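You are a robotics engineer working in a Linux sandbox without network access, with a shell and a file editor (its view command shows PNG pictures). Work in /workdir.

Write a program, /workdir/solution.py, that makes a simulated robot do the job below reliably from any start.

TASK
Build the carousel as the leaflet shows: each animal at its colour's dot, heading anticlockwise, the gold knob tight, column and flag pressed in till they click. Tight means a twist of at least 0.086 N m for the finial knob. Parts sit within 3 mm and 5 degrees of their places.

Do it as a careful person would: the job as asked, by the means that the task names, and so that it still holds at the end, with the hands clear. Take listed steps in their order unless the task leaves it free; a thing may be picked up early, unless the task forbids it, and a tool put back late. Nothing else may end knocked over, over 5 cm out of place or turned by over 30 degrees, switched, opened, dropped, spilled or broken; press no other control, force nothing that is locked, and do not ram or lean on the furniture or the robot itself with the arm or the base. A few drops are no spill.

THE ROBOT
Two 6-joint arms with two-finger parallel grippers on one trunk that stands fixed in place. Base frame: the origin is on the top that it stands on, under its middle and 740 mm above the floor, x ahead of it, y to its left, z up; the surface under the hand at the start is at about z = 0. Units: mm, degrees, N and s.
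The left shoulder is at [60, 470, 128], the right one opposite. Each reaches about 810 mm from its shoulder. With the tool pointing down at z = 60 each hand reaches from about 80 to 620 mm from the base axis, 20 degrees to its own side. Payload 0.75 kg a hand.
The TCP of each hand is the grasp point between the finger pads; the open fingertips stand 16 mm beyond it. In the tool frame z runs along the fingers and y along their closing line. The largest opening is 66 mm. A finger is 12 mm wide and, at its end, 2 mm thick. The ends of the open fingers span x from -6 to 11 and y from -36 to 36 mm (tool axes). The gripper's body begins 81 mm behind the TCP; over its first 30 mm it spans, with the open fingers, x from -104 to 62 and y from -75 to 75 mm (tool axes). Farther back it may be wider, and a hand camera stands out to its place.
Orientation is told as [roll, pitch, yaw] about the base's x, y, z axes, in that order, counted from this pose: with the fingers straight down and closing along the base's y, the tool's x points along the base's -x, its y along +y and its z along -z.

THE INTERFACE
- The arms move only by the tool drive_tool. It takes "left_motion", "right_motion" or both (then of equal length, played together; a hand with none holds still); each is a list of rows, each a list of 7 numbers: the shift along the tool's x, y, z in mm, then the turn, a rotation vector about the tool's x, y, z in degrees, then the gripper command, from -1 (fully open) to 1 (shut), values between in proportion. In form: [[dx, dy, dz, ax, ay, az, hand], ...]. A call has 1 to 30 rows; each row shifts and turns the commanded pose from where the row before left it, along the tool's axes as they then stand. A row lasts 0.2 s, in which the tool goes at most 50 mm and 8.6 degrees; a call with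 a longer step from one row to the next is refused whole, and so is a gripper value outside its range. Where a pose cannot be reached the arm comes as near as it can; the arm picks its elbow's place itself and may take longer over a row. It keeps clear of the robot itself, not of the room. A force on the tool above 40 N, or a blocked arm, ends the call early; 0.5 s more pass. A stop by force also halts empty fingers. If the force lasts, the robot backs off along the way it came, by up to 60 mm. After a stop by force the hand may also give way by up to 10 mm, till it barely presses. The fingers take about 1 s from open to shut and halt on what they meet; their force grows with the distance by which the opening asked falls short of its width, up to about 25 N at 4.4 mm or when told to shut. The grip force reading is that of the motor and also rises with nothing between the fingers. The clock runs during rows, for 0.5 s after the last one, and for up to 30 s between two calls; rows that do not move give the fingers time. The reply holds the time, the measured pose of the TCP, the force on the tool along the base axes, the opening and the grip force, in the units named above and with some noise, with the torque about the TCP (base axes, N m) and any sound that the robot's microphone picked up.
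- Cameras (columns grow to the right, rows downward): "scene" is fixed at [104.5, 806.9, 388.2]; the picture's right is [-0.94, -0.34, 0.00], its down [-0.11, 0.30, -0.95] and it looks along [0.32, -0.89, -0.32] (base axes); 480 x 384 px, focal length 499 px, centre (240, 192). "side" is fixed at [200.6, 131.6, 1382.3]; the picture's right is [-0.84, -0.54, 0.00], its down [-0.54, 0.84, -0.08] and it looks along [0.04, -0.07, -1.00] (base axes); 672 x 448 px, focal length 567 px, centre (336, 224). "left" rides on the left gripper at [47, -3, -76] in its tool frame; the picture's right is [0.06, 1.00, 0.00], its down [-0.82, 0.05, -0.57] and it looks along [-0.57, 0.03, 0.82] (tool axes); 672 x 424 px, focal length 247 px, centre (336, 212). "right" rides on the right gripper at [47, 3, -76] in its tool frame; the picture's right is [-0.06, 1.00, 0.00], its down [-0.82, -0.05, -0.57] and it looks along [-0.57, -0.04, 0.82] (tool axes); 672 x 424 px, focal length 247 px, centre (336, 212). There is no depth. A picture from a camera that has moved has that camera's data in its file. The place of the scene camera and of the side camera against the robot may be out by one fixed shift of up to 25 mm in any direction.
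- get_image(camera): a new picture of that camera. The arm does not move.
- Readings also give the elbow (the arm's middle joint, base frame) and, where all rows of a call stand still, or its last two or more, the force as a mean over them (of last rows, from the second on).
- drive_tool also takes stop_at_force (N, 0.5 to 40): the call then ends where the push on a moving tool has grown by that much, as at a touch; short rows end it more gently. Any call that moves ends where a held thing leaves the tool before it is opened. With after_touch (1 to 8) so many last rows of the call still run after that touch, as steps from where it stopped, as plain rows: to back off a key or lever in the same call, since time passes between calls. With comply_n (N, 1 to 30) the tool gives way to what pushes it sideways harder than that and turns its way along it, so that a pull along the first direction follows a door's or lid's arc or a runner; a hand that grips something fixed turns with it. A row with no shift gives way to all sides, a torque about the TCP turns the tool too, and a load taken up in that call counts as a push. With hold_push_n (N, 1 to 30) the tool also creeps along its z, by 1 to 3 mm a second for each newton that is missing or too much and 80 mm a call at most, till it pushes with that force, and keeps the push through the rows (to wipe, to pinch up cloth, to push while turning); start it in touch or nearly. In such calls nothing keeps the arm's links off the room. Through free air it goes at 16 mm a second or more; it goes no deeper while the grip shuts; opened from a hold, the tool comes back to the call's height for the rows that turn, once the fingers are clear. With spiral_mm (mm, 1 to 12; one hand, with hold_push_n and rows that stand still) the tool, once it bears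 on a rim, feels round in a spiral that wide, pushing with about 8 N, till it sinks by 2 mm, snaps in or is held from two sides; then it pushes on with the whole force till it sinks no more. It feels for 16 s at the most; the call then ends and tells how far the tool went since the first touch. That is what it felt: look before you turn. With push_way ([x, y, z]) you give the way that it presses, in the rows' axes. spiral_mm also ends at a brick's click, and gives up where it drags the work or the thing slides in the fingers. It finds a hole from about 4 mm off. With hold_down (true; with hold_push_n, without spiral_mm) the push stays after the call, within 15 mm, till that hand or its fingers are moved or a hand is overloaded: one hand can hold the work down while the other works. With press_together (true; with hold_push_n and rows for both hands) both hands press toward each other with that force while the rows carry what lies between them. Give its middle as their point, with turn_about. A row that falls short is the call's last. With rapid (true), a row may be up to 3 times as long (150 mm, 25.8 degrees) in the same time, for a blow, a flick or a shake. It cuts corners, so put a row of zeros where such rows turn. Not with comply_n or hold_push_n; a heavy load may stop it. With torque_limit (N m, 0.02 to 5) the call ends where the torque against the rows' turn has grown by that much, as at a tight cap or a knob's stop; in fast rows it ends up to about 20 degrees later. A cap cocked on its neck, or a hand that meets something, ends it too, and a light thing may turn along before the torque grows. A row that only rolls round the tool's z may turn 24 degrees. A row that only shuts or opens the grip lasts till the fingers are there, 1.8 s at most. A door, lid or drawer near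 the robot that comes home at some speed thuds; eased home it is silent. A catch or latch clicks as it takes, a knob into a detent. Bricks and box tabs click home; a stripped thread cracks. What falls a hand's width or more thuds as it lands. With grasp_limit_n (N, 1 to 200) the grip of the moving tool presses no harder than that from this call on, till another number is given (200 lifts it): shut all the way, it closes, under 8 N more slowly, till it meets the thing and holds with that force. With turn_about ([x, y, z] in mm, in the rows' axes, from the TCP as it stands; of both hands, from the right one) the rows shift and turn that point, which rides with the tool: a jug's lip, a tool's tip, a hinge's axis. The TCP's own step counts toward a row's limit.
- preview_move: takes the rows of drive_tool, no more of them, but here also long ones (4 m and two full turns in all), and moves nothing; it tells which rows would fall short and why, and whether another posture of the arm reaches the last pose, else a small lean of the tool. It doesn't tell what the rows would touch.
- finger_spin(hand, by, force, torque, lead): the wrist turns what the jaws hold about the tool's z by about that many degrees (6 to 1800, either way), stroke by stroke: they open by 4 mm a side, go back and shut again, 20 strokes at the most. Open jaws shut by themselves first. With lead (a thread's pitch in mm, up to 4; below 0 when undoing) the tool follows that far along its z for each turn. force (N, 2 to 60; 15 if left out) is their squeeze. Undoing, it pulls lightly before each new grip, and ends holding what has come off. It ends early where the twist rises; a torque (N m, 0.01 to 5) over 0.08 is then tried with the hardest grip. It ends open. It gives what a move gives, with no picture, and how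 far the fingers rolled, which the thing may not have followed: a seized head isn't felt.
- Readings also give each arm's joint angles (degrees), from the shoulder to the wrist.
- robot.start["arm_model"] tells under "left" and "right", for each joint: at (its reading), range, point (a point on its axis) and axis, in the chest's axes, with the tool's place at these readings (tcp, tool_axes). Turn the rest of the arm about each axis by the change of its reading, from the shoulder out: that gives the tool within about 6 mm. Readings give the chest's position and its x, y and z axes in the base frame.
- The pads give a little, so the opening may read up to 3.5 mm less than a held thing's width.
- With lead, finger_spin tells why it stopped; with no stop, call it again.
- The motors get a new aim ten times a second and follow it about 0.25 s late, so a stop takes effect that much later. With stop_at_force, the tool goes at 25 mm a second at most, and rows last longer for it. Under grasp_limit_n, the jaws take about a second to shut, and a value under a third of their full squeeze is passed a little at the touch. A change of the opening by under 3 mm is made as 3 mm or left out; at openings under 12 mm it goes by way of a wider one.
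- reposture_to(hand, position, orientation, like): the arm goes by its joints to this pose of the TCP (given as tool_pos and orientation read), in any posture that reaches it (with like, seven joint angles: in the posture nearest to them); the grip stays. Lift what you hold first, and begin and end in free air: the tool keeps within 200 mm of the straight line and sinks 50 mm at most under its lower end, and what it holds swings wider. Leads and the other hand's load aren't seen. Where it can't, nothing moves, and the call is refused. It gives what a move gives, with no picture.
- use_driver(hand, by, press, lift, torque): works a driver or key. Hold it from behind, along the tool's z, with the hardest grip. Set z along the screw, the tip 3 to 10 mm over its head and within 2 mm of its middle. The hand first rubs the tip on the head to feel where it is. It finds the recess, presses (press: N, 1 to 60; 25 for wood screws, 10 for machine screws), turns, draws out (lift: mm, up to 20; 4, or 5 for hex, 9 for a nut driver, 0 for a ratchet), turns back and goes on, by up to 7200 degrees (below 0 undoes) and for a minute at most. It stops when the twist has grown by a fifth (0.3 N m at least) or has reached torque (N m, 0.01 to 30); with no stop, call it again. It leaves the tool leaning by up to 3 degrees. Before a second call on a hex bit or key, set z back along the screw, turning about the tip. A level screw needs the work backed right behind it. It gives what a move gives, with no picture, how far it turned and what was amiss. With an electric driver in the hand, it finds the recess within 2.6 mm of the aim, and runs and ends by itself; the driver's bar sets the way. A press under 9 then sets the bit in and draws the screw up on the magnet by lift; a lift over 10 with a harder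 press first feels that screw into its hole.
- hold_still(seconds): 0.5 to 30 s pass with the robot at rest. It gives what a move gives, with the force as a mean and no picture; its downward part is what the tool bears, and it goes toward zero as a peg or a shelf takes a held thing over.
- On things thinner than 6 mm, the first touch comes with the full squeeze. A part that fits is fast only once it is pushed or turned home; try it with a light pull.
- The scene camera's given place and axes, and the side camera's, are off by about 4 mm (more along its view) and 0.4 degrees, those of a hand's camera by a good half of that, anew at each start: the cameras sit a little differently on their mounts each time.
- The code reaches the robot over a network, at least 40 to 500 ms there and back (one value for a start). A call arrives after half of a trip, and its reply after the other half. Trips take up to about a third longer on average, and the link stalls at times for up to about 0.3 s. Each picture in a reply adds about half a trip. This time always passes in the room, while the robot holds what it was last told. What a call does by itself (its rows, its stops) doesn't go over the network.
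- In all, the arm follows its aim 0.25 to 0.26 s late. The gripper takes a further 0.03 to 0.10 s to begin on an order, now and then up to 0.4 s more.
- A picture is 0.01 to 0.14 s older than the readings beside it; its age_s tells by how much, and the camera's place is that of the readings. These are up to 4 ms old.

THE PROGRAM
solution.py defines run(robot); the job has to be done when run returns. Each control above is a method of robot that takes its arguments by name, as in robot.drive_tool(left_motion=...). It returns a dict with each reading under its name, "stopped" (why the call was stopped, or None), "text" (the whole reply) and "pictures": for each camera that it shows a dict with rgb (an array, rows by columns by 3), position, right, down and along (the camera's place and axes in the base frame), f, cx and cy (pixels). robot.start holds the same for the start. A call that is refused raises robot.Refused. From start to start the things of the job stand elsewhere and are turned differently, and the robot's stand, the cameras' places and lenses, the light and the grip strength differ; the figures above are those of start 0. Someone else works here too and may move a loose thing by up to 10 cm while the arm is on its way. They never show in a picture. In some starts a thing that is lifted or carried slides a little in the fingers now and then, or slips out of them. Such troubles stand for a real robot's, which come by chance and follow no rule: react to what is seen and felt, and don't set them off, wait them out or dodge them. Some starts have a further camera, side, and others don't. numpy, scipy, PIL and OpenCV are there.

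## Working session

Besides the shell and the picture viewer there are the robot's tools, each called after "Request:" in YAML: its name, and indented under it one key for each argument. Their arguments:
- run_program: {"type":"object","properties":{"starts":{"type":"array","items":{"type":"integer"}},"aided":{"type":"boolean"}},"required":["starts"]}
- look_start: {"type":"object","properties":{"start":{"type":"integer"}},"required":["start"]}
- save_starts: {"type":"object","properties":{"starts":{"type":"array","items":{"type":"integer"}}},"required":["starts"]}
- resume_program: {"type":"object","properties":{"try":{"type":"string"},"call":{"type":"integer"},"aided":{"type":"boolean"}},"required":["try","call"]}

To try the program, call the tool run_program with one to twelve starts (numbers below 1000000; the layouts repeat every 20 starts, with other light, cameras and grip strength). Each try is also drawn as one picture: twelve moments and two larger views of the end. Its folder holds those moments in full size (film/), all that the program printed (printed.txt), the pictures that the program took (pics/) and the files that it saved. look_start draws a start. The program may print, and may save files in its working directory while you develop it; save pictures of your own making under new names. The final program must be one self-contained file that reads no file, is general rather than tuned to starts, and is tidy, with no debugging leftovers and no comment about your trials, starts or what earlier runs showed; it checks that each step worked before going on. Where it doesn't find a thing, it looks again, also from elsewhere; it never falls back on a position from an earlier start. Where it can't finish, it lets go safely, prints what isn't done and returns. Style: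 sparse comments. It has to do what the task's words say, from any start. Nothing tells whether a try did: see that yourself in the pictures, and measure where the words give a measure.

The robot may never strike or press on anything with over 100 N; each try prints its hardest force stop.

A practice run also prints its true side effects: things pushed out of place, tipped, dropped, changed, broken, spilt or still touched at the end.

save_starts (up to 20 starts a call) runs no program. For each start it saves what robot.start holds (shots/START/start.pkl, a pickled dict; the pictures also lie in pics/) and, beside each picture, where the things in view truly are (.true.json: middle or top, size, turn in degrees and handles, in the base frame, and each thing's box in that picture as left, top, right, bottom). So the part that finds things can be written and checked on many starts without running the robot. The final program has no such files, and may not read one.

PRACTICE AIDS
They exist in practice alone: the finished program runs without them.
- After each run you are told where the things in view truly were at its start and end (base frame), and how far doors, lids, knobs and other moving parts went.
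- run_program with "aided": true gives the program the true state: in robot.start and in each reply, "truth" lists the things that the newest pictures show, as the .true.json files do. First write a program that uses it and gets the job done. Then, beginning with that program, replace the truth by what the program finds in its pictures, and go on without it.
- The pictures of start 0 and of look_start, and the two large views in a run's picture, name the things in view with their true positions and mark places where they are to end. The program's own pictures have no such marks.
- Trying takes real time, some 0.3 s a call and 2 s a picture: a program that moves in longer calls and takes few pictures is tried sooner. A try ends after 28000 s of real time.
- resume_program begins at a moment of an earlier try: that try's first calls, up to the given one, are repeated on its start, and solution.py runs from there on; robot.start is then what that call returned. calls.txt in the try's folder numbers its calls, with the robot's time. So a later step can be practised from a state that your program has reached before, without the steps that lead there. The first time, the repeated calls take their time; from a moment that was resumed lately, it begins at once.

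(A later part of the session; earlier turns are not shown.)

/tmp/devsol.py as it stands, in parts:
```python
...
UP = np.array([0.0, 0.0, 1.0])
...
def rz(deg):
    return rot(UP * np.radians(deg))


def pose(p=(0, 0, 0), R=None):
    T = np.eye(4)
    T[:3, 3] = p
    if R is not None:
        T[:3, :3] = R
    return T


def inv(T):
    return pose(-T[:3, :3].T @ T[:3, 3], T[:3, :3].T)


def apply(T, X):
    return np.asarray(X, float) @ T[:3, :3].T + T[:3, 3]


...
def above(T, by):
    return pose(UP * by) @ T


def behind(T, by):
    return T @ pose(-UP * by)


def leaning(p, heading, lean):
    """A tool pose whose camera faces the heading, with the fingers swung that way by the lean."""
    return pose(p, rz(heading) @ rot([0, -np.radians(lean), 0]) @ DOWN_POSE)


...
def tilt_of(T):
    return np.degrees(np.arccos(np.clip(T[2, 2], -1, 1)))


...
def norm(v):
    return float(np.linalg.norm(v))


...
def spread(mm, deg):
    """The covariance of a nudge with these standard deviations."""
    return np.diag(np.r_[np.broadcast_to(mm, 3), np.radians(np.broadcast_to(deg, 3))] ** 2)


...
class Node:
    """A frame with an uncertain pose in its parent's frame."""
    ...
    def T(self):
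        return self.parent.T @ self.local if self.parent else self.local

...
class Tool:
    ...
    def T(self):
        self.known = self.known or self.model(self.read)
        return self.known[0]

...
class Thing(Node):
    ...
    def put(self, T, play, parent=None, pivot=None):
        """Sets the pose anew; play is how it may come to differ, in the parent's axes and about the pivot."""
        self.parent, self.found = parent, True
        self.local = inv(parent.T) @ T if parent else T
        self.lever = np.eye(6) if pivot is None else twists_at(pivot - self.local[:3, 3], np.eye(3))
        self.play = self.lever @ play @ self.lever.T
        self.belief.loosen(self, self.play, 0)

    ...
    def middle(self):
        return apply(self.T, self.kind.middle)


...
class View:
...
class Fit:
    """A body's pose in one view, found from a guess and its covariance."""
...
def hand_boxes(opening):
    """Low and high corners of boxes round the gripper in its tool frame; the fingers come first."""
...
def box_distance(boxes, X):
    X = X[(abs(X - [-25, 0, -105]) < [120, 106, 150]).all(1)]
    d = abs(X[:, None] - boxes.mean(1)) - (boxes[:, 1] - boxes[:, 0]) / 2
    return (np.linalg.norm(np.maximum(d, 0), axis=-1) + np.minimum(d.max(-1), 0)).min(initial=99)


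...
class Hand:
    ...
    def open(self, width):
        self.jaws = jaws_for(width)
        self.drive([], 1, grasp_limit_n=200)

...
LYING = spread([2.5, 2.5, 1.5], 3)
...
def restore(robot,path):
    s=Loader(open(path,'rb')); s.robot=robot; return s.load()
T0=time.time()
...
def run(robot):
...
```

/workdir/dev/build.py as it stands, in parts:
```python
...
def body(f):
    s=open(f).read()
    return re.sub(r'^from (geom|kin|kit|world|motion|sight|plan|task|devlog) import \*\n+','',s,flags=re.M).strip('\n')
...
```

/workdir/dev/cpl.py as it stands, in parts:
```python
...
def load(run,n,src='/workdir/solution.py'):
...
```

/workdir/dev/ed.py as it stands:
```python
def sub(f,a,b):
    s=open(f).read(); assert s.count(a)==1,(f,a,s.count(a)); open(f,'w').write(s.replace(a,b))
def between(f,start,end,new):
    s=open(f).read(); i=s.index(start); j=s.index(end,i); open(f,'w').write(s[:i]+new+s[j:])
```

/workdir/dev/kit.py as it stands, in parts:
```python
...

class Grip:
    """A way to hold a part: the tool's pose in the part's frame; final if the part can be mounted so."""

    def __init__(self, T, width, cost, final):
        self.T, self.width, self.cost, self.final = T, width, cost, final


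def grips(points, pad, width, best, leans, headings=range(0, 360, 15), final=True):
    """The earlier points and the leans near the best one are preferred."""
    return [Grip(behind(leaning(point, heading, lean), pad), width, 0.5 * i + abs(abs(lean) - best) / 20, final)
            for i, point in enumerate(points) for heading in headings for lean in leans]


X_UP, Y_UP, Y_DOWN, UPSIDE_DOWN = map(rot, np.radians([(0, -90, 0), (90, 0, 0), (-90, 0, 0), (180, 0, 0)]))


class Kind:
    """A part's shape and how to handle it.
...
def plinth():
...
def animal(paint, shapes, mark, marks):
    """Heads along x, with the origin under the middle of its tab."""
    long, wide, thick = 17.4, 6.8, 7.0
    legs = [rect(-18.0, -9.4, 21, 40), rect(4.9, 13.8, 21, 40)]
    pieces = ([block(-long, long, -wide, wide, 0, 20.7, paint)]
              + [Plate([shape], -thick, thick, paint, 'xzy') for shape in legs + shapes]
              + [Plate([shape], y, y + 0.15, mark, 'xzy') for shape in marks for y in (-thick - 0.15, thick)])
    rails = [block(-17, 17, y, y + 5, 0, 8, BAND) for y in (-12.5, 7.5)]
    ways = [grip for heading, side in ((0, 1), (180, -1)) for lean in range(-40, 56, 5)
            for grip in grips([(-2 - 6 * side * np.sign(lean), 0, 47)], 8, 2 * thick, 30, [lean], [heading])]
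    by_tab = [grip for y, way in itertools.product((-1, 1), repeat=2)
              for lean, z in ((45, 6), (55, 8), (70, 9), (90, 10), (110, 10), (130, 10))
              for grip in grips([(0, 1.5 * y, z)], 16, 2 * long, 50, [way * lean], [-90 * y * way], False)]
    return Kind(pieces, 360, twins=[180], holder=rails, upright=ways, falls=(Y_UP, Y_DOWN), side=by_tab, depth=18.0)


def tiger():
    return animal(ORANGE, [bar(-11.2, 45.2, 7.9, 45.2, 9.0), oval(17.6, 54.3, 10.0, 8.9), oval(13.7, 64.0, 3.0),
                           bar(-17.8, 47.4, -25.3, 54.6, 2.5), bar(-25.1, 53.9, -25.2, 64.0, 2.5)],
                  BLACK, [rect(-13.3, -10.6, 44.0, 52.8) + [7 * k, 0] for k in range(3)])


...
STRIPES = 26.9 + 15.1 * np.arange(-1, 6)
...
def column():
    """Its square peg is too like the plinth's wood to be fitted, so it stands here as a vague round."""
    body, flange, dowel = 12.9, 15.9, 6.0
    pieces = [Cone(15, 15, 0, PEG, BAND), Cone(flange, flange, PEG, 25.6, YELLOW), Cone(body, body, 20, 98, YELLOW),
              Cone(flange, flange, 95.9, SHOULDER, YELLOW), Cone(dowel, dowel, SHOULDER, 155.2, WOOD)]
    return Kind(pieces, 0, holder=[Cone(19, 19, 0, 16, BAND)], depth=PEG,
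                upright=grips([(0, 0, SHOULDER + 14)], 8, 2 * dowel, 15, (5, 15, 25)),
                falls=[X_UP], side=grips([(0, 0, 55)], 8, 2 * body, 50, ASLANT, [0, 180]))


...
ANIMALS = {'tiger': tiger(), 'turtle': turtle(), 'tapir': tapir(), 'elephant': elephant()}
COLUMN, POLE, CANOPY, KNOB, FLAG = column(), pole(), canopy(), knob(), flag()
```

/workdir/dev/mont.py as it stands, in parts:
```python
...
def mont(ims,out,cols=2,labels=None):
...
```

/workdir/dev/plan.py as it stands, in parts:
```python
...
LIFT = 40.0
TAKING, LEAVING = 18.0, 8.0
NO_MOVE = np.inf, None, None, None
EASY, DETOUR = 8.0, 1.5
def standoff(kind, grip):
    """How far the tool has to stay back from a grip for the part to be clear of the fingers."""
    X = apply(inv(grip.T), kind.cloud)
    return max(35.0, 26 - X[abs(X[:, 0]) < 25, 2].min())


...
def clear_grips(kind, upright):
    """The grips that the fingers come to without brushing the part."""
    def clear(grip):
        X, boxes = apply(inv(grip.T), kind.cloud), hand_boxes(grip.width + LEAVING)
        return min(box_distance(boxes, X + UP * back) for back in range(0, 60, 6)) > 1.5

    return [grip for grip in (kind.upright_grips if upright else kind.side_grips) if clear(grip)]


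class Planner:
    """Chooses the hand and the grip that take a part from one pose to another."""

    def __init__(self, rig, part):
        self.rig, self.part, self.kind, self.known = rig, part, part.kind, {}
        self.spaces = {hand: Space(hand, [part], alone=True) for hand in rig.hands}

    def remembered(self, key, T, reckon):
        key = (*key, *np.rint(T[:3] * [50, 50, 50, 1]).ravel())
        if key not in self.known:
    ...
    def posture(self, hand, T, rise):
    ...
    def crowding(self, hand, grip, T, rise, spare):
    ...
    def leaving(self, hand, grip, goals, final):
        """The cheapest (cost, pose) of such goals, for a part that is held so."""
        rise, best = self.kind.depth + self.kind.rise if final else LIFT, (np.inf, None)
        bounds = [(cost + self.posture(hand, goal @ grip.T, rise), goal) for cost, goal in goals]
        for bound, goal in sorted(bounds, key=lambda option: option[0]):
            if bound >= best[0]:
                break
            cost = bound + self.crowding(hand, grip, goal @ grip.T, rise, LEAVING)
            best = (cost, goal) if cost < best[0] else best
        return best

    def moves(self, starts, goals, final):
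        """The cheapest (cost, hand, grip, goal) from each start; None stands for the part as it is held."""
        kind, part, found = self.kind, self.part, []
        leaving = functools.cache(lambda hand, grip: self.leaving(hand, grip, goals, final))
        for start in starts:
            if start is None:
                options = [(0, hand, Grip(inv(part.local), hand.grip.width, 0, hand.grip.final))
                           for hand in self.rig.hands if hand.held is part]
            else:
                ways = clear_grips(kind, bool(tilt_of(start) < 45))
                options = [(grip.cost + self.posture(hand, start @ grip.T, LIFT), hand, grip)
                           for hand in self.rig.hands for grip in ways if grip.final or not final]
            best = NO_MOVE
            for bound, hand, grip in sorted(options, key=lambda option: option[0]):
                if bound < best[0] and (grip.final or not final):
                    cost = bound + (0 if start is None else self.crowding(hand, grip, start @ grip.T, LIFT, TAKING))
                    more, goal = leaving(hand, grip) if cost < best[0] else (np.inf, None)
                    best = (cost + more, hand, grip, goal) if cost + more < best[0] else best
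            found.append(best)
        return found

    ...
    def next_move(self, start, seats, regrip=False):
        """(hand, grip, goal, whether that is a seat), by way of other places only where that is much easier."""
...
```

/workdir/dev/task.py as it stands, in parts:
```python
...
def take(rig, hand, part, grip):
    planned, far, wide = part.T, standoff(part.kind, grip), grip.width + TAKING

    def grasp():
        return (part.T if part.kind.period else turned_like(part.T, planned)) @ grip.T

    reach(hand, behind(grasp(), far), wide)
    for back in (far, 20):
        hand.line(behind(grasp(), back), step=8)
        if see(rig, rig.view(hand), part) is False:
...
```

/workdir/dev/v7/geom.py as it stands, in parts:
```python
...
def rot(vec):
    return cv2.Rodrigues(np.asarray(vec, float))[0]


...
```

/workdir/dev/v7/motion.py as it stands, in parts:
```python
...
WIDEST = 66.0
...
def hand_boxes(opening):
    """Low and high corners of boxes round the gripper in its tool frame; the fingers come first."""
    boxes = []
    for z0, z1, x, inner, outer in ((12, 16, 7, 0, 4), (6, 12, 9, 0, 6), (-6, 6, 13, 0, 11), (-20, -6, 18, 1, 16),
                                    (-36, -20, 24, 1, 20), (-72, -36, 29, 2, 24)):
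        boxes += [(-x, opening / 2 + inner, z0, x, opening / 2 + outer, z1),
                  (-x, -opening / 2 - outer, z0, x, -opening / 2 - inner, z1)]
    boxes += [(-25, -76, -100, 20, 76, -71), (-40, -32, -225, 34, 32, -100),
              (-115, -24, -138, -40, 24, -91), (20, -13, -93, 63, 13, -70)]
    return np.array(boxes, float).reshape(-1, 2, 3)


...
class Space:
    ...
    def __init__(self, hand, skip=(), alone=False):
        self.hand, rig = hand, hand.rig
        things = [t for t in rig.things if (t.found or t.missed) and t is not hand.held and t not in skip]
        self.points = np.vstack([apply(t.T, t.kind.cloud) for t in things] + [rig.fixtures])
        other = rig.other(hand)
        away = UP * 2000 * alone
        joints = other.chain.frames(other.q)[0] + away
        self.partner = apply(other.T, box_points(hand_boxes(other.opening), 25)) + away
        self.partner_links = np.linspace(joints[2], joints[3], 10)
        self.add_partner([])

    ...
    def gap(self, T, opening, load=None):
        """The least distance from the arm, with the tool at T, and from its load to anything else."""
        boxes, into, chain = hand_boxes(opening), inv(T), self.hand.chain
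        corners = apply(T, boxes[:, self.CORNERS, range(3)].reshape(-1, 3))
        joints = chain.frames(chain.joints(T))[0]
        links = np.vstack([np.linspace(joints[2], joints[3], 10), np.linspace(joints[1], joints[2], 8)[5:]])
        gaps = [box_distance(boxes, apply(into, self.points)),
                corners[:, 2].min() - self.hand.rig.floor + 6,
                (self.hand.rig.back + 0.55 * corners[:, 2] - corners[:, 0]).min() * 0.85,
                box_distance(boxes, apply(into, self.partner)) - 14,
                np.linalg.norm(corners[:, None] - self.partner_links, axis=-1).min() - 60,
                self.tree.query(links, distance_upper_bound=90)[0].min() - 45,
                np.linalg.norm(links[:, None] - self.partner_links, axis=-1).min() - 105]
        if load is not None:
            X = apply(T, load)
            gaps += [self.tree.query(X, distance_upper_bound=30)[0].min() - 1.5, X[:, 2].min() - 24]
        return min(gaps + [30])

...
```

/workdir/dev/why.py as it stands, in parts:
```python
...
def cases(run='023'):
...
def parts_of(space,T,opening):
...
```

```bash
cd /workdir; cat dev/pl.py | head -20; cat dev/mont.py | head -20; for s in 300 302 304 306; do echo == $s; grep -nE "FORCED|spot #[0-9]+ (tiger|tapir) |TROUBLE|TRUE" runs/023_start$s/out.txt | grep -A4 -E "FORCED drop (tiger|tapir)" | cut -c1-130 | head -12; done; grep -n -B12 -A6 "TROUBLE the tapir slipped out" runs/023_start304/out.txt | tail -24 | cut -c1-200
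```

```text
"pl.py RUNDIR t0 t1 : the program's pictures between two robot times"
import sys,glob,os
d,t0,t1=sys.argv[1],float(sys.argv[2]),float(sys.argv[3])
T=[float(l.split()[1]) for l in open(d+'/calls.txt') if 'get_image' in l]; N=[int(l.split()[0]) for l in open(d+'/calls.txt') if 'get_image' in l]
P=sorted((p for p in glob.glob(d+'/pics/*.png') if not os.path.basename(p).startswith('000')),key=lambda p:int(os.path.basename(p).split('_')[0]))
import json
print(' '.join('%s(#%d,%.0fs,%s)'%(os.path.basename(p)[:-4],n,t,','.join('%.0f'%v for v in json.load(open(p[:-4]+'.json'))['position'])) for p,t,n in zip(P,T,N) if t0<=t<=t1))
import sys,cv2,numpy as np
def mont(ims,out,cols=2,labels=None):
    h=max(i.shape[0] for i in ims);w=max(i.shape[1] for i in ims)
    L=[]
    for k,i in enumerate(ims):
        c=np.zeros((h,w,3),np.uint8);c[:i.shape[0],:i.shape[1]]=i
        if labels: cv2.putText(c,str(labels[k]),(4,16),0,.55,(255,0,255),2)
        L.append(c)
    while len(L)%cols: L.append(np.zeros_like(c))
    cv2.imwrite(out,np.vstack([np.hstack(L[i:i+cols]) for i in range(0,len(L),cols)]))
if __name__=='__main__':
    cols=int(sys.argv[1]); fs=sys.argv[2:]
    mont([cv2.imread(f) for f in fs],'/tmp/m.png',cols,[f.split('/')[-1][:-4] for f in fs])
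== 300
111:FORCED drop tapir left [313.67 206.56 102.94] t=214
112:TROUBLE the tapir slipped out
119:     spot #78 tapir True [336.57 271.99  13.16] yaw 15 tilt 97 [(113, 0.38), (84, 0.37), (119, 0.43), (108, 0.22), (117, 0.17)
136:   TRUE tapir [338.0, 274.0, 17.0] yaw 6.0 tilt 98
137:TROUBLE neither hand can bring the tapir to its place
--
152:FORCED drop tiger left [257.57 229.57  79.6 ] t=319
153:TROUBLE the tiger slipped out
160:     spot #102 tiger False [257.83 228.15  79.91] yaw -93 tilt 3 [(89, 0.26), (65, 0.29), (171, 0.17), (157, 0.22), (54, 0.37)
168:     spot #104 tiger False [257.83 228.15  79.91] yaw -93 tilt 3 [(88, 0.23), (154, 0.31), (119, 0.14), (177, 0.14), (78, 0.27
178:     spot #106 tiger True [249.59 199.15  36.23] yaw 92 tilt 7 [(128, 0.55), (88, 0.5), (69, 0.32), (67, 0.36), (113, 0.45), (
== 302
78:FORCED drop tiger left [253.06 230.29 116.72] t=110
79:TROUBLE the tiger slipped out
86:     spot #54 tiger True [406.2   10.04  73.33] yaw 127 tilt 7 [(97, 0.26), (79, 0.22), (167, 0.14), (83, 0.42), (77, 0.29), (1
91:     spot #56 tiger False [406.12  10.08  73.33] yaw 127 tilt 7 [(32, 0.12), (69, 0.04), (59, 0.1), (9, 0.0), (19, 0.42), (27, 
100:     spot #58 tiger True [296.04 -48.91  48.87] yaw 50 tilt 86 [(107, 0.28), (90, 0.23), (160, 0.29), (90, 0.08), (83, 0.13), 
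== 304
76:FORCED drop tapir left [342.31 107.98 102.75] t=118
77:TROUBLE the tapir slipped out
82:     spot #54 tapir True [397.37 203.25   6.83] yaw -42 tilt 88 [(119, 0.36), (120, 0.42), (78, 0.83), (115, 0.25), (105, 0.41)
86:   TRUE tapir [396.0, 202.0, 7.0] yaw -42.0 tilt 90
125:TROUBLE the tapir slipped out
--
482:FORCED drop tiger left [246.43 288.23  77.4 ] t=1179
483:TROUBLE the tiger slipped out
490:     spot #365 tiger True [216.77 290.09  14.72] yaw -96 tilt 93 [(88, 0.31), (91, 0.22), (88, 0.23), (108, 0.19), (111, 0.25)
499:   TRUE tiger [211.0, 291.0, 19.0] yaw -96.0 tilt 94
558:   TRUE tiger [276.0, 122.0, 82.0] yaw -164.0 tilt 0
== 306
108:FORCED drop tapir left [318.65 194.34  87.61] t=181
109:TROUBLE the tapir slipped out
118:     spot #73 tapir True [325.09 214.15  34.06] yaw 140 tilt 7 [(81, 0.47), (110, 0.34), (118, 0.41), (116, 0.47), (86, 0.29),
126:     spot #75 tapir False [325.13 214.14  34.05] yaw 140 tilt 7 [(150, 0.21), (137, 0.18), (8, 0.0), (44, 0.27), (139, 0.19), 
134:     spot #77 tapir True [306.78 254.62  30.23] yaw 129 tilt 8 [(69, 0.59), (35, 0.66), (116, 0.6), (99, 0.72), (94, 0.29), (5
--
371:FORCED drop tiger left [221.51 199.33 129.07] t=687
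372:TROUBLE the tiger slipped out
379:     spot #231 tiger True [154.03 269.57   6.5 ] yaw -175 tilt 86 [(93, 0.1), (80, 0.14), (85, 0.19), (80, 0.14), (52, 0.35), 
380:     spot #231 tapir True [131.04 115.44  31.72] yaw -86 tilt 11 [(53, 0.72), (72, 0.33), (46, 0.89), (126, 0.37), (91, 0.25),
392:     spot #235 tapir False [131.03 115.41  31.74] yaw -86 tilt 11 [(94, 0.45), (144, 0.28), (136, 0.14), (120, 0.3), (100, 0.5
80-     see #54 l pole True 66 0.92 [-0.11 -0.08 -0.07] [-0.02  0.03  0.06] chi 2 
81-     see #54 l pole True 53 0.89 [ 0.02 -0.    0.01] [-0.01 -0.01 -0.46] chi 0 
82-     spot #54 tapir True [397.37 203.25   6.83] yaw -42 tilt 88 [(119, 0.36), (120, 0.42), (78, 0.83), (115, 0.25), (105, 0.41), (118, 0.68), (101, 0.97), (72, 0.32), (76, 0.33), (77, 0.23), (108, 
83-     see #56 l plinth True 134 0.91 [ 0.25 -0.18  0.01] [ 0.01 -0.01 -0.03] chi 5 
--
113-   .   2.5 r  0.1 t -0.7 F 1.8
114-   .   0.5 r  0.1 t -0.4 F 2.2
115-   .   0.2 r -0.0 t -0.3 F 5.6
116-     see #113 l tapir True 146 0.78 [-0.97  0.37  0.17] [ 0.08 -0.1  -0.15] chi 3 
117-plan tapir right fetch True [305.09  14.87  21.53] lean 25 t=333
118-     see #117 r tapir True 141 0.96 [ 0.01  0.78 -0.14] [0.02 0.08 0.3 ] chi 4 
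119-     see #119 r tapir True 153 0.96 [-0.03  0.13 -0.03] [-0.02  0.04  0.02] chi 1 
120-   miss [-0.45 -0.03  0.1 ]
121-   opening 13.1
122-     see #125 r tapir True 87 0.98 [-0.8  -2.95 -6.96] [-3.58  0.23 -0.3 ] chi 15 
123-plan tapir right held True [304.95  14.97  21.71] lean 28 t=355
124-   #126 ['stopped in row 6 (right hand): the held thing left the tool; the commanded pose is now the measured one']
125:TROUBLE the tapir slipped out
126-RECOVER tapir t=358
127-     see #129 l plinth True 171 0.91 [ 0.07 -0.08  0.01] [-0.01  0.01 -0.01] chi 3 
128-     see #129 l column True 72 0.72 [ 0.02  0.14 -0.22] [-0.03  0.02 -0.99] chi 1 
129-     see #129 l tiger True 90 0.87 [ 0.02 -0.02  0.57] [-0.04 -0.    0.07] chi 13 
130-     see #129 l canopy True 156 0.79 [ 0.02  0.1  -0.31] [-0.01 -0.03 -0.01] chi 4 
131-     see #129 l knob True 31 0.81 [-0.11 -0.15  0.59] [ 0.03 -0.02  1.61] chi 3 
```

```bash
cd /workdir/dev; cat > fal.py <<'E'
import sys,pickle,glob,os,cv2,numpy as np
from mont import mont
def pics(d): return sorted((p for p in glob.glob(d+'/pics/*.png') if not os.path.basename(p).startswith('000')),key=lambda p:int(os.path.basename(p).split('_')[0]))
if __name__=='__main__':
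  ims=[];lab=[]
  for a in sys.argv[1:]:
    s,n,name=a.split(':'); d='/workdir/runs/%s'%s; L=pickle.load(open(d+'/log.pkl','rb')); P=pics(d)
    k=[i for i,l in enumerate(L) if l['n']==int(n)][0]; im=cv2.imread(P[k]); T=[t for t in L[k]['rep'].get('truth',[]) if name in t['name']]
    print(a,[(t['centre'],t['yaw'],t['tilt']) for t in T])
    pic=list(L[k]['rep']['pictures'].values())[0]
    if T:
        v=np.array(T[0]['centre'])-pic['position']; u=[v@pic[x] for x in ('right','down','along')]; c=int(pic['cx']+pic['f']*u[0]/u[2]),int(pic['cy']+pic['f']*u[1]/u[2])
    else: c=336,212
    x,y=np.clip(c[0]-90,0,672-180),np.clip(c[1]-70,0,424-140); ims.append(cv2.resize(im[y:y+140,x:x+180][::-1,::-1],None,fx=2,fy=2,interpolation=cv2.INTER_CUBIC)); lab.append(a[9:])
  mont(ims,'/tmp/m.png',3,lab)
E
python3 fal.py 023_start300:102:tiger 023_start302:54:tiger 023_start304:129:tapir 023_start306:73:tapir 023_start300:78:tapir 023_start308:$(grep -m1 -oE "spot #[0-9]+ tapir True \[37" ../runs/023_start308/out.txt | grep -oE "#[0-9]+" | tr -d '#'):tapir
```

```text
023_start300:102:tiger [([251.0, 186.0, 25.0], -95.0, 84)]
023_start302:54:tiger [([260.0, 174.0, 28.0], 90.0, 92)]
023_start304:129:tapir [([126.0, 171.0, 23.0], 92.0, 71)]
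023_start306:73:tapir [([322.0, 236.0, 35.0], -60.0, 70)]
023_start300:78:tapir [([338.0, 274.0, 17.0], 6.0, 98)]
023_start308:56:tapir [([367.0, 168.0, 17.0], -165.0, 80)]
```

View /tmp/m.png

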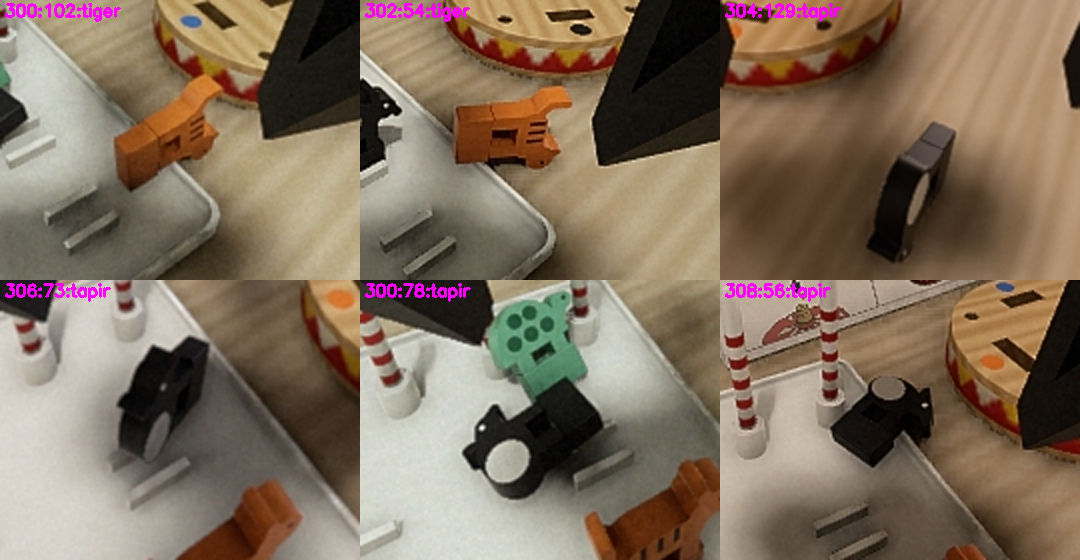

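```bash
cd /workdir/dev; mkdir -p v8; cp geom.py kin.py kit.py world.py motion.py sight.py plan.py task.py main.py head.py v8/
cat ed.py; sed -n '/^def leaning/,/^def /p;/^def behind/,/^def /p;/^def tilt_of/,/^def /p;/^def turned_like/,/^def /p' geom.py; sed -n '/^class Thing/,/^class /p' world.py; cat pc.py | tail -22
cat > /tmp/st.py <<'E'
import sys; sys.path.insert(0,'/workdir/dev')
from kit import *
for n,k in ANIMALS.items():
    P=k.cloud[:,[0,2]]; g=np.unique(np.rint(P/3),axis=0)*3; c=g.mean(0); H=k.hull[:,[0,2]]
    a=np.arange(-180,180,2); h=np.array([-((np.c_[H[:,0]-c[0],0*H[:,0],H[:,1]-c[1]])@rot([0,np.radians(x),0])[2]).min() for x in a])
    print(n,c.round(),[(int(a[i]),round(h[i],1),round(min(h[(i+np.arange(1,20))%180].max(),h[(i-np.arange(1,20))%180].max())-h[i],1)) for i in range(180) if h[i]<h[i-1] and h[i]<=h[(i+1)%180]], 'back',H[abs(H[:,0]+3)<6][:,1].max() if (abs(H[:,0]+3)<6).any() and 0 else k.cloud[abs(k.cloud[:,0]+3)<6][:,2].max())
E
python3 /tmp/st.py | sed 's/np.float64//g'
```

```text
def sub(f,a,b):
    s=open(f).read(); assert s.count(a)==1,(f,a,s.count(a)); open(f,'w').write(s.replace(a,b))
def between(f,start,end,new):
    s=open(f).read(); i=s.index(start); j=s.index(end,i); open(f,'w').write(s[:i]+new+s[j:])
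def behind(T, by):
    return T @ pose(-UP * by)


def leaning(p, heading, lean):
def leaning(p, heading, lean):
    """A tool pose whose camera faces the heading, with the fingers swung that way by the lean."""
    return pose(p, rz(heading) @ rot([0, -np.radians(lean), 0]) @ DOWN_POSE)


def yaw_of(T):
def turned_like(T, other):
    """T turned about its own z till it matches the other pose best."""
    return T @ pose(R=rz(yaw_of(inv(T) @ other)))


def tilt_of(T):
def tilt_of(T):
    return np.degrees(np.arccos(np.clip(T[2, 2], -1, 1)))


def wrap(deg, period=360.0):
class Thing(Node):
    def __init__(self, belief, name, kind):
        super().__init__(belief, spread(1, 1))
        self.name, self.kind, self.pieces = name, kind, kind.pieces + kind.holder
        self.found = self.missed = self.built = False
        self.play, self.lever = spread(1, 1), np.eye(6)

    def put(self, T, play, parent=None, pivot=None):
        """Sets the pose anew; play is how it may come to differ, in the parent's axes and about the pivot."""
        self.parent, self.found = parent, True
        self.local = inv(parent.T) @ T if parent else T
        self.lever = np.eye(6) if pivot is None else twists_at(pivot - self.local[:3, 3], np.eye(3))
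        self.play = self.lever @ play @ self.lever.T
        self.belief.loosen(self, self.play, 0)

    @property
    def middle(self):
        return apply(self.T, self.kind.middle)


# ---------------------------------------------------------------- pictures

GAMMA = 2.2


def picture_pose(picture):
    U, _, V = np.linalg.svd(np.c_[picture['right'], picture['down'], picture['along']])
    return pose(picture['position'], U @ V)


class View:
    at.update(canopy=R@pose([20,34,4],rz(10)),column=R@pose([-80,-82,4]),knob=R@pose([0,-100,4]),flag=R@pose([75,-90,4]))
    poles=sorted([L@pose([x,70,4]) for x in(-84,-28,28,84)],key=lambda T:T[1,3]*ORDER)
    for p in rig.parts: p.put(poles.pop(0) if p.name=='pole' else at[p.name],STANDING); p.found=True; p.pieces=p.kind.pieces+p.kind.holder
    clouds=np.vstack([apply(part.T,part.kind.cloud) for part in rig.parts])
    rig.stock,rig.back=clouds[:,:2],max(400,clouds[:,0].max(),rig.plinth.T[0,3]+90)+15; rig.floor=TRAY_FLOOR
    return rig
ORDER=1
if __name__=='__main__':
  for layout in eval(sys.argv[1]):
    rig=setup(layout); o=[]
    for part in in_order(rig):
        seats=[rig.plinth.T@s for s in part.seats]
        if part.spins: seats=[seats[0]@pose(R=rz(y)) for y in range(0,360,15)]
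        P=Planner(rig,part); h,_,g,fin=P.next_move(part.T,seats)
        if not fin or norm((g-seats[0])[:2,3])>5: o.append('VIA %s %s %s'%(part.name,h.name[0],np.round(g[:3,3])))
        c,hand,grip,goal=P.moves([part.T],[(0,s) for s in seats],True)[0]
        if hand:
            T=goal@grip.T; e=np.degrees(hand.joints_for(above(T,part.kind.depth+part.kind.rise))[2]); e0=np.degrees(hand.joints_for(above(part.T@grip.T,LIFT))[2])
            if c>6.5 or e<26 or part.name=='pole' and c>3: o.append('%s/%s c%.1f L%.0f e%.0f(%.0f) g%.0f'%(part.name[:4],hand.name[0],c,180-tilt_of(T),e,e0,P.spaces[hand].gap(T,grip.width+LEAVING)))
        else: o.append(part.name+' NONE'); goal=seats[0]
        part.put(goal,SEATED,rig.plinth); part.built=True
    print(layout,' | '.join(o),flush=True)
tiger [ 0. 33.] [(-180, (33.5), (3.0)), (-80, (23.7), (12.8)), (0, (33.5), (4.2)), (80, (23.7), (11.4)), (148, (36.2), (0.2))] back 54.2
turtle [ 1. 29.] [(-158, (28.6), (0.1)), (-102, (26.2), (2.0)), (-94, (26.1), (1.7)), (-76, (25.5), (1.2)), (0, (29.3), (4.1)), (74, (23.5), (9.2)), (166, (26.6), (2.1))] back 57.185199999999995
tapir [ 2. 31.] [(-168, (30.1), (1.5)), (-84, (22.9), (7.7)), (0, (31.1), (3.7)), (72, (24.5), (5.8)), (118, (30.2), (0.1))] back 60.1402
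elephant [ 4. 32.] [(-168, (31.0), (1.6)), (-84, (24.9), (6.8)), (0, (31.8), (2.6)), (70, (23.9), (3.9)), (100, (26.0), (0.5))] back 61.3444
```

```bash
cd /workdir/dev; cat > /tmp/e1.py <<'E'
from ed import *
sub('kit.py','''class Grip:
    """A way to hold a part: the tool's pose in the part's frame; final if the part can be mounted so."""

    def __init__(self, T, width, cost, final):
        self.T, self.width, self.cost, self.final = T, width, cost, final
''','''TAKING, SNUG, LEAVING = 18.0, 9.0, 8.0


class Grip:
    """A way to hold a part: the tool's pose in the part's frame; final if the part can be mounted so."""

    def __init__(self, T, width, cost, final, spare=TAKING):
        self.T, self.width, self.cost, self.final, self.spare = T, width, cost, final, spare
''')
sub('plan.py','TAKING, LEAVING = 18.0, 8.0\n','')
sub('kit.py','''X_UP, Y_UP, Y_DOWN, UPSIDE_DOWN = map(rot, np.radians([(0, -90, 0), (90, 0, 0), (-90, 0, 0), (180, 0, 0)]))
''','''X_UP, Y_UP, Y_DOWN, UPSIDE_DOWN = map(rot, np.radians([(0, -90, 0), (90, 0, 0), (-90, 0, 0), (180, 0, 0)]))
ON_RUMP, ON_NOSE, ON_BACK = map(rot, np.radians([(0, -82, 0), (0, 74, 0), (0, -175, 0)]))
''')
between('kit.py','    ways = [grip for heading, side in ((0, 1), (180, -1)) for lean in range(-40, 56, 5)','def tiger','''    back = max(shape[:, 1].max() for shape in shapes[:1])

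    def by_faces(leans, z, best, final):
        return [grip for heading, side in ((0, 1), (180, -1)) for lean in leans for grip in
                grips([(-2 - 6 * side * np.sign(lean), 0, z)], 8, 2 * thick, best, [lean], [heading], final)]

    ways = by_faces(range(-40, 56, 5), 47, 30, True)
    by_ends = by_faces((70, 90, 110, -55, -70, -90, -110), 44, 70, False)
    from_below = by_faces((130, 155, 180, -130, -155), 12, 150, False)
    by_tab = [grip for y, way in itertools.product((-1, 1), repeat=2)
              for lean, z in ((45, 6), (55, 8), (70, 9), (90, 10), (110, 10), (130, 10))
              for grip in grips([(0, 1.5 * y, z)], 16, 2 * long, 50, [way * lean], [-90 * y * way], False)]
    by_height = [Grip(behind(leaning((-4, 0, back / 2), heading + swing, 90), 16) @ pose(R=rz(roll)), back, 2.5, False)
                 for heading, roll in itertools.product((-90, 90), repeat=2) for swing in range(-40, 41, 20)]
    return Kind(pieces, 360, twins=[180], holder=rails, depth=18.0, upright=ways,
                falls=(Y_UP, Y_DOWN, ON_RUMP, ON_NOSE, ON_BACK), side=ways + by_ends + from_below + by_tab + by_height)


''')
sub('kit.py','back = max(shape[:, 1].max() for shape in shapes[:1])','back = shapes[0][:, 1].max()')
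sub('kit.py','"""Heads along x, with the origin under the middle of its tab."""','"""Heads along x, with the origin under the middle of its tab; the first shape is its body."""')
sub('kit.py','side=grips([(0, 0, 55)], 8, 2 * body','side=grips([(0, 0, z) for z in (55, 75, 42)], 8, 2 * body')
sub('motion.py','''    boxes = []
    for z0''','''    boxes, half = [], min(opening, WIDEST) / 2
    for z0''')
sub('motion.py','''        boxes += [(-x, opening / 2 + inner, z0, x, opening / 2 + outer, z1),
                  (-x, -opening / 2 - outer, z0, x, -opening / 2 - inner, z1)]
''','''        boxes += [(-x, half + inner, z0, x, half + outer, z1), (-x, -half - outer, z0, x, -half - inner, z1)]
''')
sub('motion.py','''        other = rig.other(hand)
        away = UP''','''        fallen = [t for t in rig.parts if t.found and t is not hand.held and tilt_of(t.T) > 45]
        self.back = max([rig.back] + [apply(t.T, t.kind.hull)[:, 0].max() + 25 for t in fallen])
        other = rig.other(hand)
        away = UP''')
sub('motion.py','(self.hand.rig.back + 0.55','(self.back + 0.55')
sub('plan.py','''    """The grips that the fingers come to without brushing the part."""''','''    """The grips that the fingers come to without brushing the part, opened well or, for tight places, barely."""''')
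sub('plan.py','''    return [grip for grip in (kind.upright_grips if upright else kind.side_grips) if clear(grip)]
''','''    return [way for grip in (kind.upright_grips if upright else kind.side_grips) if clear(grip)
            for way in (grip, Grip(grip.T, grip.width, grip.cost + 5, grip.final, SNUG))]
''')
sub('plan.py','''                ways = clear_grips(kind, bool(tilt_of(start) < 45))
''','''                ways = [grip for grip in clear_grips(kind, bool(tilt_of(start) < 45)) if start[2] @ grip.T[:, 2] < -0.4]
''')
sub('plan.py','''                    cost = bound + (0 if start is None else self.crowding(hand, grip, start @ grip.T, LIFT, TAKING))
''','''                    cost = bound + (0 if start is None else self.crowding(hand, grip, start @ grip.T, LIFT, grip.spare))
''')
sub('task.py','standoff(part.kind, grip), grip.width + TAKING','standoff(part.kind, grip), grip.width + grip.spare')
E
PYTHONPATH=. python3 /tmp/e1.py
cat > why2.py <<'E'
from why import *
import time
for k,(s,rig,part) in enumerate(cases()):
    if k%2!=int(sys.argv[1]) or part.middle[2]>36 or part.middle[1]>480: continue
    low=apply(part.T,part.kind.hull)[:,2].min(); part.put(above(part.T,max(0,-low)),LYING); t0=time.time(); o=[]; at=part.middle.round()
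    seats=[rig.plinth.T@x for x in part.seats]
    if part.spins: seats=[seats[0]@pose(R=rz(y)) for y in range(0,360,15)]
    try:
        for j in range(5):
            h,g,goal,fin=Planner(rig,part).next_move(part.T,seats); o.append('%s w%.0f+%.0f L%.0f>%.0f t%.0f'%(h.name[0],g.width,g.spare,180-tilt_of(part.T@g.T),180-tilt_of(goal@g.T),tilt_of(goal)))
            if fin and norm((goal-seats[0])[:2,3])<5: o.append('OK'); break
            part.put(goal,LYING)
    except Trouble: o.append('NONE')
    print(s,part.name,at,' | '.join(o),'%.0fs'%(time.time()-t0),flush=True)
E
export OMP_NUM_THREADS=1 OPENBLAS_NUM_THREADS=1; (timeout 550 python3 why2.py 0 > /tmp/w0.txt 2>&1 &) ; timeout 550 python3 why2.py 1 > /tmp/w1.txt 2>&1; sleep 5; sort /tmp/w0.txt /tmp/w1.txt
```

```text
300 tapir [334. 273.  17.] l w60+18 L32>52 t74 | l w14+18 L4>4 t74 | r w14+18 L44>30 t0 | OK 136s
300 turtle [364. 245.  32.] l w14+9 L10>10 t0 | OK 30s
301 column [ 283. -180.   18.] r w26+18 L25>70 t0 | OK 1s
303 knob [ 256. -353.   14.] NONE 43s
304 elephant [335. 352.  10.] NONE 203s
304 pole [419. 112.   5.] l w10+18 L3>90 t0 | OK 36s
304 pole [480. 242.   8.] l w10+18 L31>55 t0 | OK 11s
304 turtle [364. 177.   7.] l w57+18 L0>0 t90 | l w57+18 L40>52 t74 | l w14+18 L34>40 t0 | OK 251s
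305 column [ 242. -203.   19.] NONE 13s
306 turtle [321. 284.  16.] l w57+18 L27>52 t74 | l w14+18 L49>25 t0 | OK 79s
```

```bash
cd /workdir/dev; pkill -f why2.py; cat > /tmp/e2.py <<'E'
from ed import *
sub('plan.py','''class Planner:
''','''def from_above(T, grip):
    return T[2] @ grip.T[:, 2] < -0.4


class Planner:
''')
sub('plan.py','if start[2] @ grip.T[:, 2] < -0.4]','if from_above(start, grip)]')
sub('plan.py','''        bounds = [(cost + self.posture(hand, goal @ grip.T, rise), goal) for cost, goal in goals]
''','''        bounds = [(cost + self.posture(hand, goal @ grip.T, rise), goal)
                  for cost, goal in goals if final or from_above(goal, grip)]
''')
E
PYTHONPATH=. python3 /tmp/e2.py
cat > /tmp/pr.py <<'E'
import sys; sys.path.insert(0,'/workdir/dev')
from why import *
import cProfile,pstats
for s,rig,part in cases():
    if (s,part.name) in ((305,'column'),(304,'elephant')):
        P=Planner(rig,part); T0=part.T
        for h in rig.hands:
            P.spaces[h].part=part
            for g in clear_grips(part.kind,False):
                T=T0@g.T
                if g.spare<10 and from_above(T0,g) and P.posture(h,T,LIFT)<np.inf:
                    G=parts_of(P.spaces[h],T,g.width+g.spare); k=min(G,key=G.get)
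                    if G[k]>-6: print(s,h.name,g.width,g.final,'L%.0f'%(180-tilt_of(T)),k,round(G[k],1),P.crowding(h,g,T,LIFT,g.spare))
    if (s,part.name)==(306,'turtle'):
        seats=[rig.plinth.T@x for x in part.seats]
        cProfile.run('Planner(rig,part).next_move(part.T,seats)','/tmp/pf'); pstats.Stats('/tmp/pf').sort_stats('cumtime').print_stats(14)
E
export OMP_NUM_THREADS=1 OPENBLAS_NUM_THREADS=1; timeout 550 python3 /tmp/pr.py 2>&1 | grep -v '^$' | cut -c1-150; cat kin.py
```

```text
304 left 34.8 False L40 pole -5.0 inf
304 left 34.8 False L20 pole -3.7 inf
305 right 25.8 True L19 canopy 0.0 inf
305 right 25.8 True L2 canopy -0.9 inf
305 right 25.8 True L19 canopy 0.0 inf
305 right 25.8 True L19 knob -3.3 inf
305 right 25.8 True L2 knob -2.2 inf
305 right 25.8 True L19 knob -3.3 inf
305 right 25.8 True L2 knob -2.2 inf
305 right 25.8 True L19 canopy -1.4 inf
305 right 25.8 True L2 canopy -1.0 inf
305 right 25.8 True L19 canopy -1.4 inf
Sat Jan  2 22:15:07 2027    /tmp/pf
         40985212 function calls (40894344 primitive calls) in 90.590 seconds
   Ordered by: cumulative time
   List reduced from 172 to 14 due to restriction <14>
   ncalls  tottime  percall  cumtime  percall filename:lineno(function)
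        1    0.000    0.000   90.589   90.589 {built-in method builtins.exec}
        1    0.004    0.004   90.589   90.589 <string>:1(<module>)
        1    0.000    0.000   90.577   90.577 /workdir/dev/plan.py:121(next_move)
        5    0.131    0.026   90.560   18.112 /workdir/dev/plan.py:78(moves)
    22152    0.237    0.000   89.812    0.004 /workdir/dev/plan.py:39(remembered)
     5065    0.017    0.000   61.206    0.012 /workdir/dev/plan.py:56(crowding)
     5048    0.066    0.000   61.086    0.012 /workdir/dev/plan.py:57(reckon)
235132/144268    0.107    0.000   57.193    0.000 {built-in method builtins.min}
    35336    0.108    0.000   56.664    0.002 /workdir/dev/plan.py:61(<genexpr>)
    30288    3.486    0.000   56.556    0.002 /workdir/dev/motion.py:292(gap)
    62056   10.949    0.000   39.915    0.001 /workdir/dev/motion.py:36(box_distance)
    18714    0.054    0.000   30.648    0.002 /workdir/dev/motion.py:123(joints_for)
    18714    0.218    0.000   29.344    0.002 /workdir/dev/world.py:105(reading_for)
    56142    1.405    0.000   28.730    0.001 /workdir/dev/world.py:96(model)
from geom import *


# ---------------------------------------------------------------- arms

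class Chain:
    """An arm's geometry. Joints: azimuth, shoulder, elbow, forearm roll, wrist pitch, wrist roll (radians)."""
    LOW = np.radians([-170, -85, 14, -150, 15, -166])
    HIGH = np.radians([170, 78, 140, 150, 121, 166])

    def __init__(self, model, chest):
        point = np.array(model['point'], float) + chest
        self.shoulder = point[1]
        self.upper = norm(point[3] - point[1])
        self.fore = norm(point[5] - point[3])
        self.hand = norm(np.array(model['tcp']) + chest - point[5])

    def joints(self, T):
        """The joint angles for a tool pose; beyond reach the elbow's angle comes out as zero."""
        d = T[:3, 3] - self.hand * T[:3, 2] - self.shoulder
        far = min(norm(d), self.upper + self.fore)
        azimuth = np.arctan2(d[1], d[0])
        elbow = np.arccos(np.clip((far ** 2 - self.upper ** 2 - self.fore ** 2) / (2 * self.upper * self.fore), -1, 1))
        shoulder = np.arctan2(norm(d[:2]), d[2]) - np.arctan2(self.fore * np.sin(elbow),
                                                              self.upper + self.fore * np.cos(elbow))
        W = (rot(UP * azimuth) @ rot([0, shoulder + elbow, 0])).T @ T[:3, :3]
        return np.array([azimuth, shoulder, elbow, np.arctan2(W[1, 2], W[0, 2]),
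                         np.arccos(np.clip(W[2, 2], -1, 1)), np.arctan2(W[2, 1], -W[2, 0])])

    def frames(self, q):
        """A point on each joint's axis, the axes and the tool's pose."""
        R, p, points, axes = np.eye(3), self.shoulder, [], []
        for angle, k, length in zip(q, (2, 1, 1, 2, 1, 2), (0, self.upper, self.fore, 0, 0, self.hand)):
            points.append(p)
            axes.append(R[:, k])
            R = R @ rot(np.eye(3)[k] * angle)
            p = p + length * R[:, 2]
        return np.array(points), np.array(axes), pose(p, R)

    def tool(self, q):
        return self.frames(q)[2]

    def room(self, q):
        """Degrees left to the nearest joint limit."""
        return np.degrees(min((q - self.LOW).min(), (self.HIGH - q).min()))
```

```bash
cd /workdir/dev; cat > /tmp/hg.py <<'E'
import sys; sys.path.insert(0,'/workdir/dev')
from task import *
for n,k in ANIMALS.items():
  for dx in (0,-3):
    o=[]
    for g in k.side_grips:
        if g.width>40 and len(o)<5:
            X,boxes=apply(inv(pose([dx,0,0])@g.T),k.cloud),hand_boxes(g.width+LEAVING)
            o.append(round(float(min(box_distance(boxes,X+UP*b) for b in range(0,60,6))),1))
    print(n,dx,round(k.side_grips[-1].width,1),o)
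E
python3 /tmp/hg.py; cat > /tmp/pf.py <<'E'
import sys; sys.path.insert(0,'/workdir/dev')
from why import *
from fal import pics
import cv2
FLIP=pose(UP*(STRIPES[1]+STRIPES[5]),UPSIDE_DOWN)
ims=[]
for s in (300,302,304,306,308):
    d='/workdir/runs/023_start%d'%s; L=pickle.load(open(d+'/log.pkl','rb')); P=pics(d); rig=restore(None,sorted(__import__('glob').glob(d+'/cp*.pkl'))[0]); last=None
    for l,p in zip(L,P):
        for name,T in l.get('things',{}).items():
            if name.startswith('pole') and tilt_of(T)>60 and T[2,3]<25:
                pic=dict(list(l['rep']['pictures'].values())[0]); pic['rgb']=cv2.imread(p)[...,::-1]; node=Node(rig.belief,spread(1,1),l['cam']); v=View(pic,node)
                tr=[t for t in l['rep'].get('truth',[]) if 'pole' in t['name'] and t['centre'][2]<25 and norm(np.array(t['centre'])-apply(T,POLE.middle))<25]
                others=[(Hand.boxes(round(o)),X) for X,o in l['tools'].values()]; o=[]
                for G in (T,T@FLIP):
                    f=Fit(v,POLE.pieces,G,spread(1,1),others,rig.rng)
                    if f.count<25: break
                    e=f.edges; z=e.X[:,2]; end=(z<3)|(z>111)
                    o.append('q%.2f/%d end %d/%d along %.1f'%(f.quality,f.count,f.good[end].sum(),end.sum(),(np.array(tr[0]['centre'])-apply(f.T,POLE.middle))@f.T[:3,2] if tr else np.nan))
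                if len(o)==2 and tr: print(s,l['n'],name,'d%.0f'%norm(l['cam'][:3,3]-apply(T,POLE.middle)),'az%.0f'%np.degrees(np.arctan2(T[1,2],T[0,2])),(tr[0]['yaw'],tr[0]['tilt']),' | '.join(o))
E
export OMP_NUM_THREADS=1 OPENBLAS_NUM_THREADS=1; timeout 500 python3 /tmp/pf.py 2>&1 | awk '{k=$1 $3 $6} c[k]++<4' | head -50
```

```text
tiger 0 54.2 [-3.5, -1.5, 3.0, 2.1, -3.2]
tiger -3 54.2 [-2.9, 0.5, 3.8, -0.7, -5.2]
turtle 0 57.2 [4.0, 4.0, 4.0, 4.0, 4.0]
turtle -3 57.2 [4.0, 4.0, 4.0, 4.0, 4.0]
tapir 0 60.1 [-1.0, -0.4, 2.9, 2.9, 2.9]
tapir -3 60.1 [-1.0, 2.4, 2.9, 2.9, 2.9]
elephant 0 61.3 [-1.7, -0.8, 2.3, 2.3, 2.3]
elephant -3 61.3 [-0.9, 0.2, 2.3, 2.3, 2.3]
300 356 pole8 d308 az-174 (96.0, 90) q0.82/80 end 0/0 along -4.4 | q0.80/82 end 0/0 along 0.6
300 358 pole8 d224 az-174 (96.0, 90) q0.82/84 end 0/0 along -2.6 | q0.76/86 end 0/0 along -1.2
300 362 pole8 d355 az-174 (96.0, 90) q0.81/64 end 0/0 along -3.1 | q0.61/74 end 0/0 along -0.8
300 364 pole8 d255 az-174 (96.0, 90) q0.80/86 end 0/0 along -2.8 | q0.80/86 end 0/0 along -0.9
300 385 pole8 d319 az-70 (-147.0, 81) q0.83/72 end 0/0 along -14.3 | q0.77/74 end 0/0 along 10.4
300 387 pole8 d209 az-69 (-147.0, 81) q0.67/103 end 0/0 along -4.5 | q0.69/103 end 0/0 along 0.7
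300 389 pole8 d299 az-69 (-147.0, 81) q0.69/78 end 0/0 along -4.5 | q0.70/77 end 0/0 along 0.5
300 391 pole8 d290 az-69 (-147.0, 81) q0.78/80 end 0/0 along -4.5 | q0.82/77 end 0/0 along 0.6
300 562 pole8 d139 az-60 (-150.0, 90) q0.78/136 end 0/0 along -4.9 | q0.78/134 end 0/0 along 1.1
300 566 pole8 d149 az-60 (-150.0, 90) q0.77/108 end 0/0 along -4.9 | q0.78/106 end 0/0 along 1.0
300 568 pole8 d138 az-60 (-150.0, 90) q0.74/116 end 0/0 along -4.8 | q0.76/116 end 0/0 along 1.1
300 636 pole8 d153 az-61 (29.0, 90) q0.82/103 end 0/0 along -4.8 | q0.82/103 end 0/0 along 1.0
300 652 pole8 d356 az-61 (29.0, 90) q0.04/50 end 0/0 along -4.6 | q0.05/44 end 0/0 along 0.7
300 655 pole8 d355 az-61 (29.0, 90) q0.04/48 end 0/0 along -4.6 | q0.05/41 end 0/0 along 0.7
300 658 pole8 d355 az-61 (29.0, 90) q0.06/49 end 0/0 along -4.6 | q0.07/43 end 0/0 along 0.7
302 407 pole6 d326 az72 (159.0, 90) q0.85/85 end 0/0 along -1.1 | q0.82/88 end 0/0 along -2.7
302 409 pole6 d227 az68 (159.0, 90) q0.88/100 end 0/0 along 0.1 | q0.90/100 end 0/0 along -4.0
302 412 pole6 d126 az68 (159.0, 90) q0.81/126 end 0/0 along 0.2 | q0.81/124 end 0/0 along -3.9
302 414 pole6 d110 az68 (159.0, 90) q0.84/147 end 0/0 along 0.1 | q0.83/153 end 0/0 along -3.9
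304 485 pole7 d330 az-58 (-147.0, 90) q0.62/68 end 0/0 along -3.2 | q0.58/74 end 0/0 along -0.6
304 487 pole7 d218 az-57 (-147.0, 90) q0.77/100 end 0/0 along -4.4 | q0.82/97 end 0/0 along 0.6
304 489 pole7 d407 az-57 (-147.0, 90) q0.20/51 end 0/0 along -4.4 | q0.24/51 end 0/0 along 0.6
304 492 pole7 d324 az-57 (-147.0, 90) q0.47/34 end 0/0 along -4.6 | q0.50/32 end 0/0 along 0.7
304 507 pole9 d332 az101 (-177.0, 90) q0.89/61 end 0/0 along -3.8 | q0.83/65 end 0/0 along 0.0
304 509 pole9 d239 az96 (-177.0, 90) q0.81/99 end 0/0 along 1.3 | q0.81/99 end 0/0 along -5.1
304 513 pole9 d396 az96 (-177.0, 90) q0.86/72 end 0/0 along 1.1 | q0.81/73 end 0/0 along -4.8
304 515 pole9 d294 az96 (-177.0, 90) q0.93/90 end 0/0 along 1.1 | q0.95/86 end 0/0 along -4.8
306 489 pole8 d326 az96 (-175.0, 90) q0.76/71 end 0/0 along -4.0 | q0.75/72 end 0/0 along 0.2
306 491 pole8 d226 az95 (-175.0, 90) q0.59/100 end 0/0 along -1.3 | q0.58/101 end 0/0 along -2.5
306 494 pole8 d147 az95 (-175.0, 90) q0.59/109 end 0/0 along -1.0 | q0.62/108 end 0/0 along -2.6
306 496 pole8 d134 az95 (-175.0, 90) q0.57/116 end 0/0 along -1.1 | q0.55/118 end 0/0 along -2.7
308 466 pole7 d364 az-33 (-122.0, 90) q0.87/39 end 0/0 along -4.6 | q0.81/42 end 0/0 along 0.8
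308 468 pole7 d219 az-32 (-122.0, 90) q0.72/87 end 0/0 along -4.5 | q0.63/95 end 0/0 along 0.7
308 472 pole7 d135 az-32 (-122.0, 90) q0.91/140 end 0/0 along -4.2 | q0.90/141 end 0/0 along 0.2
308 474 pole7 d120 az-32 (-122.0, 90) q0.88/164 end 0/0 along -4.3 | q0.93/160 end 0/0 along 0.4
```

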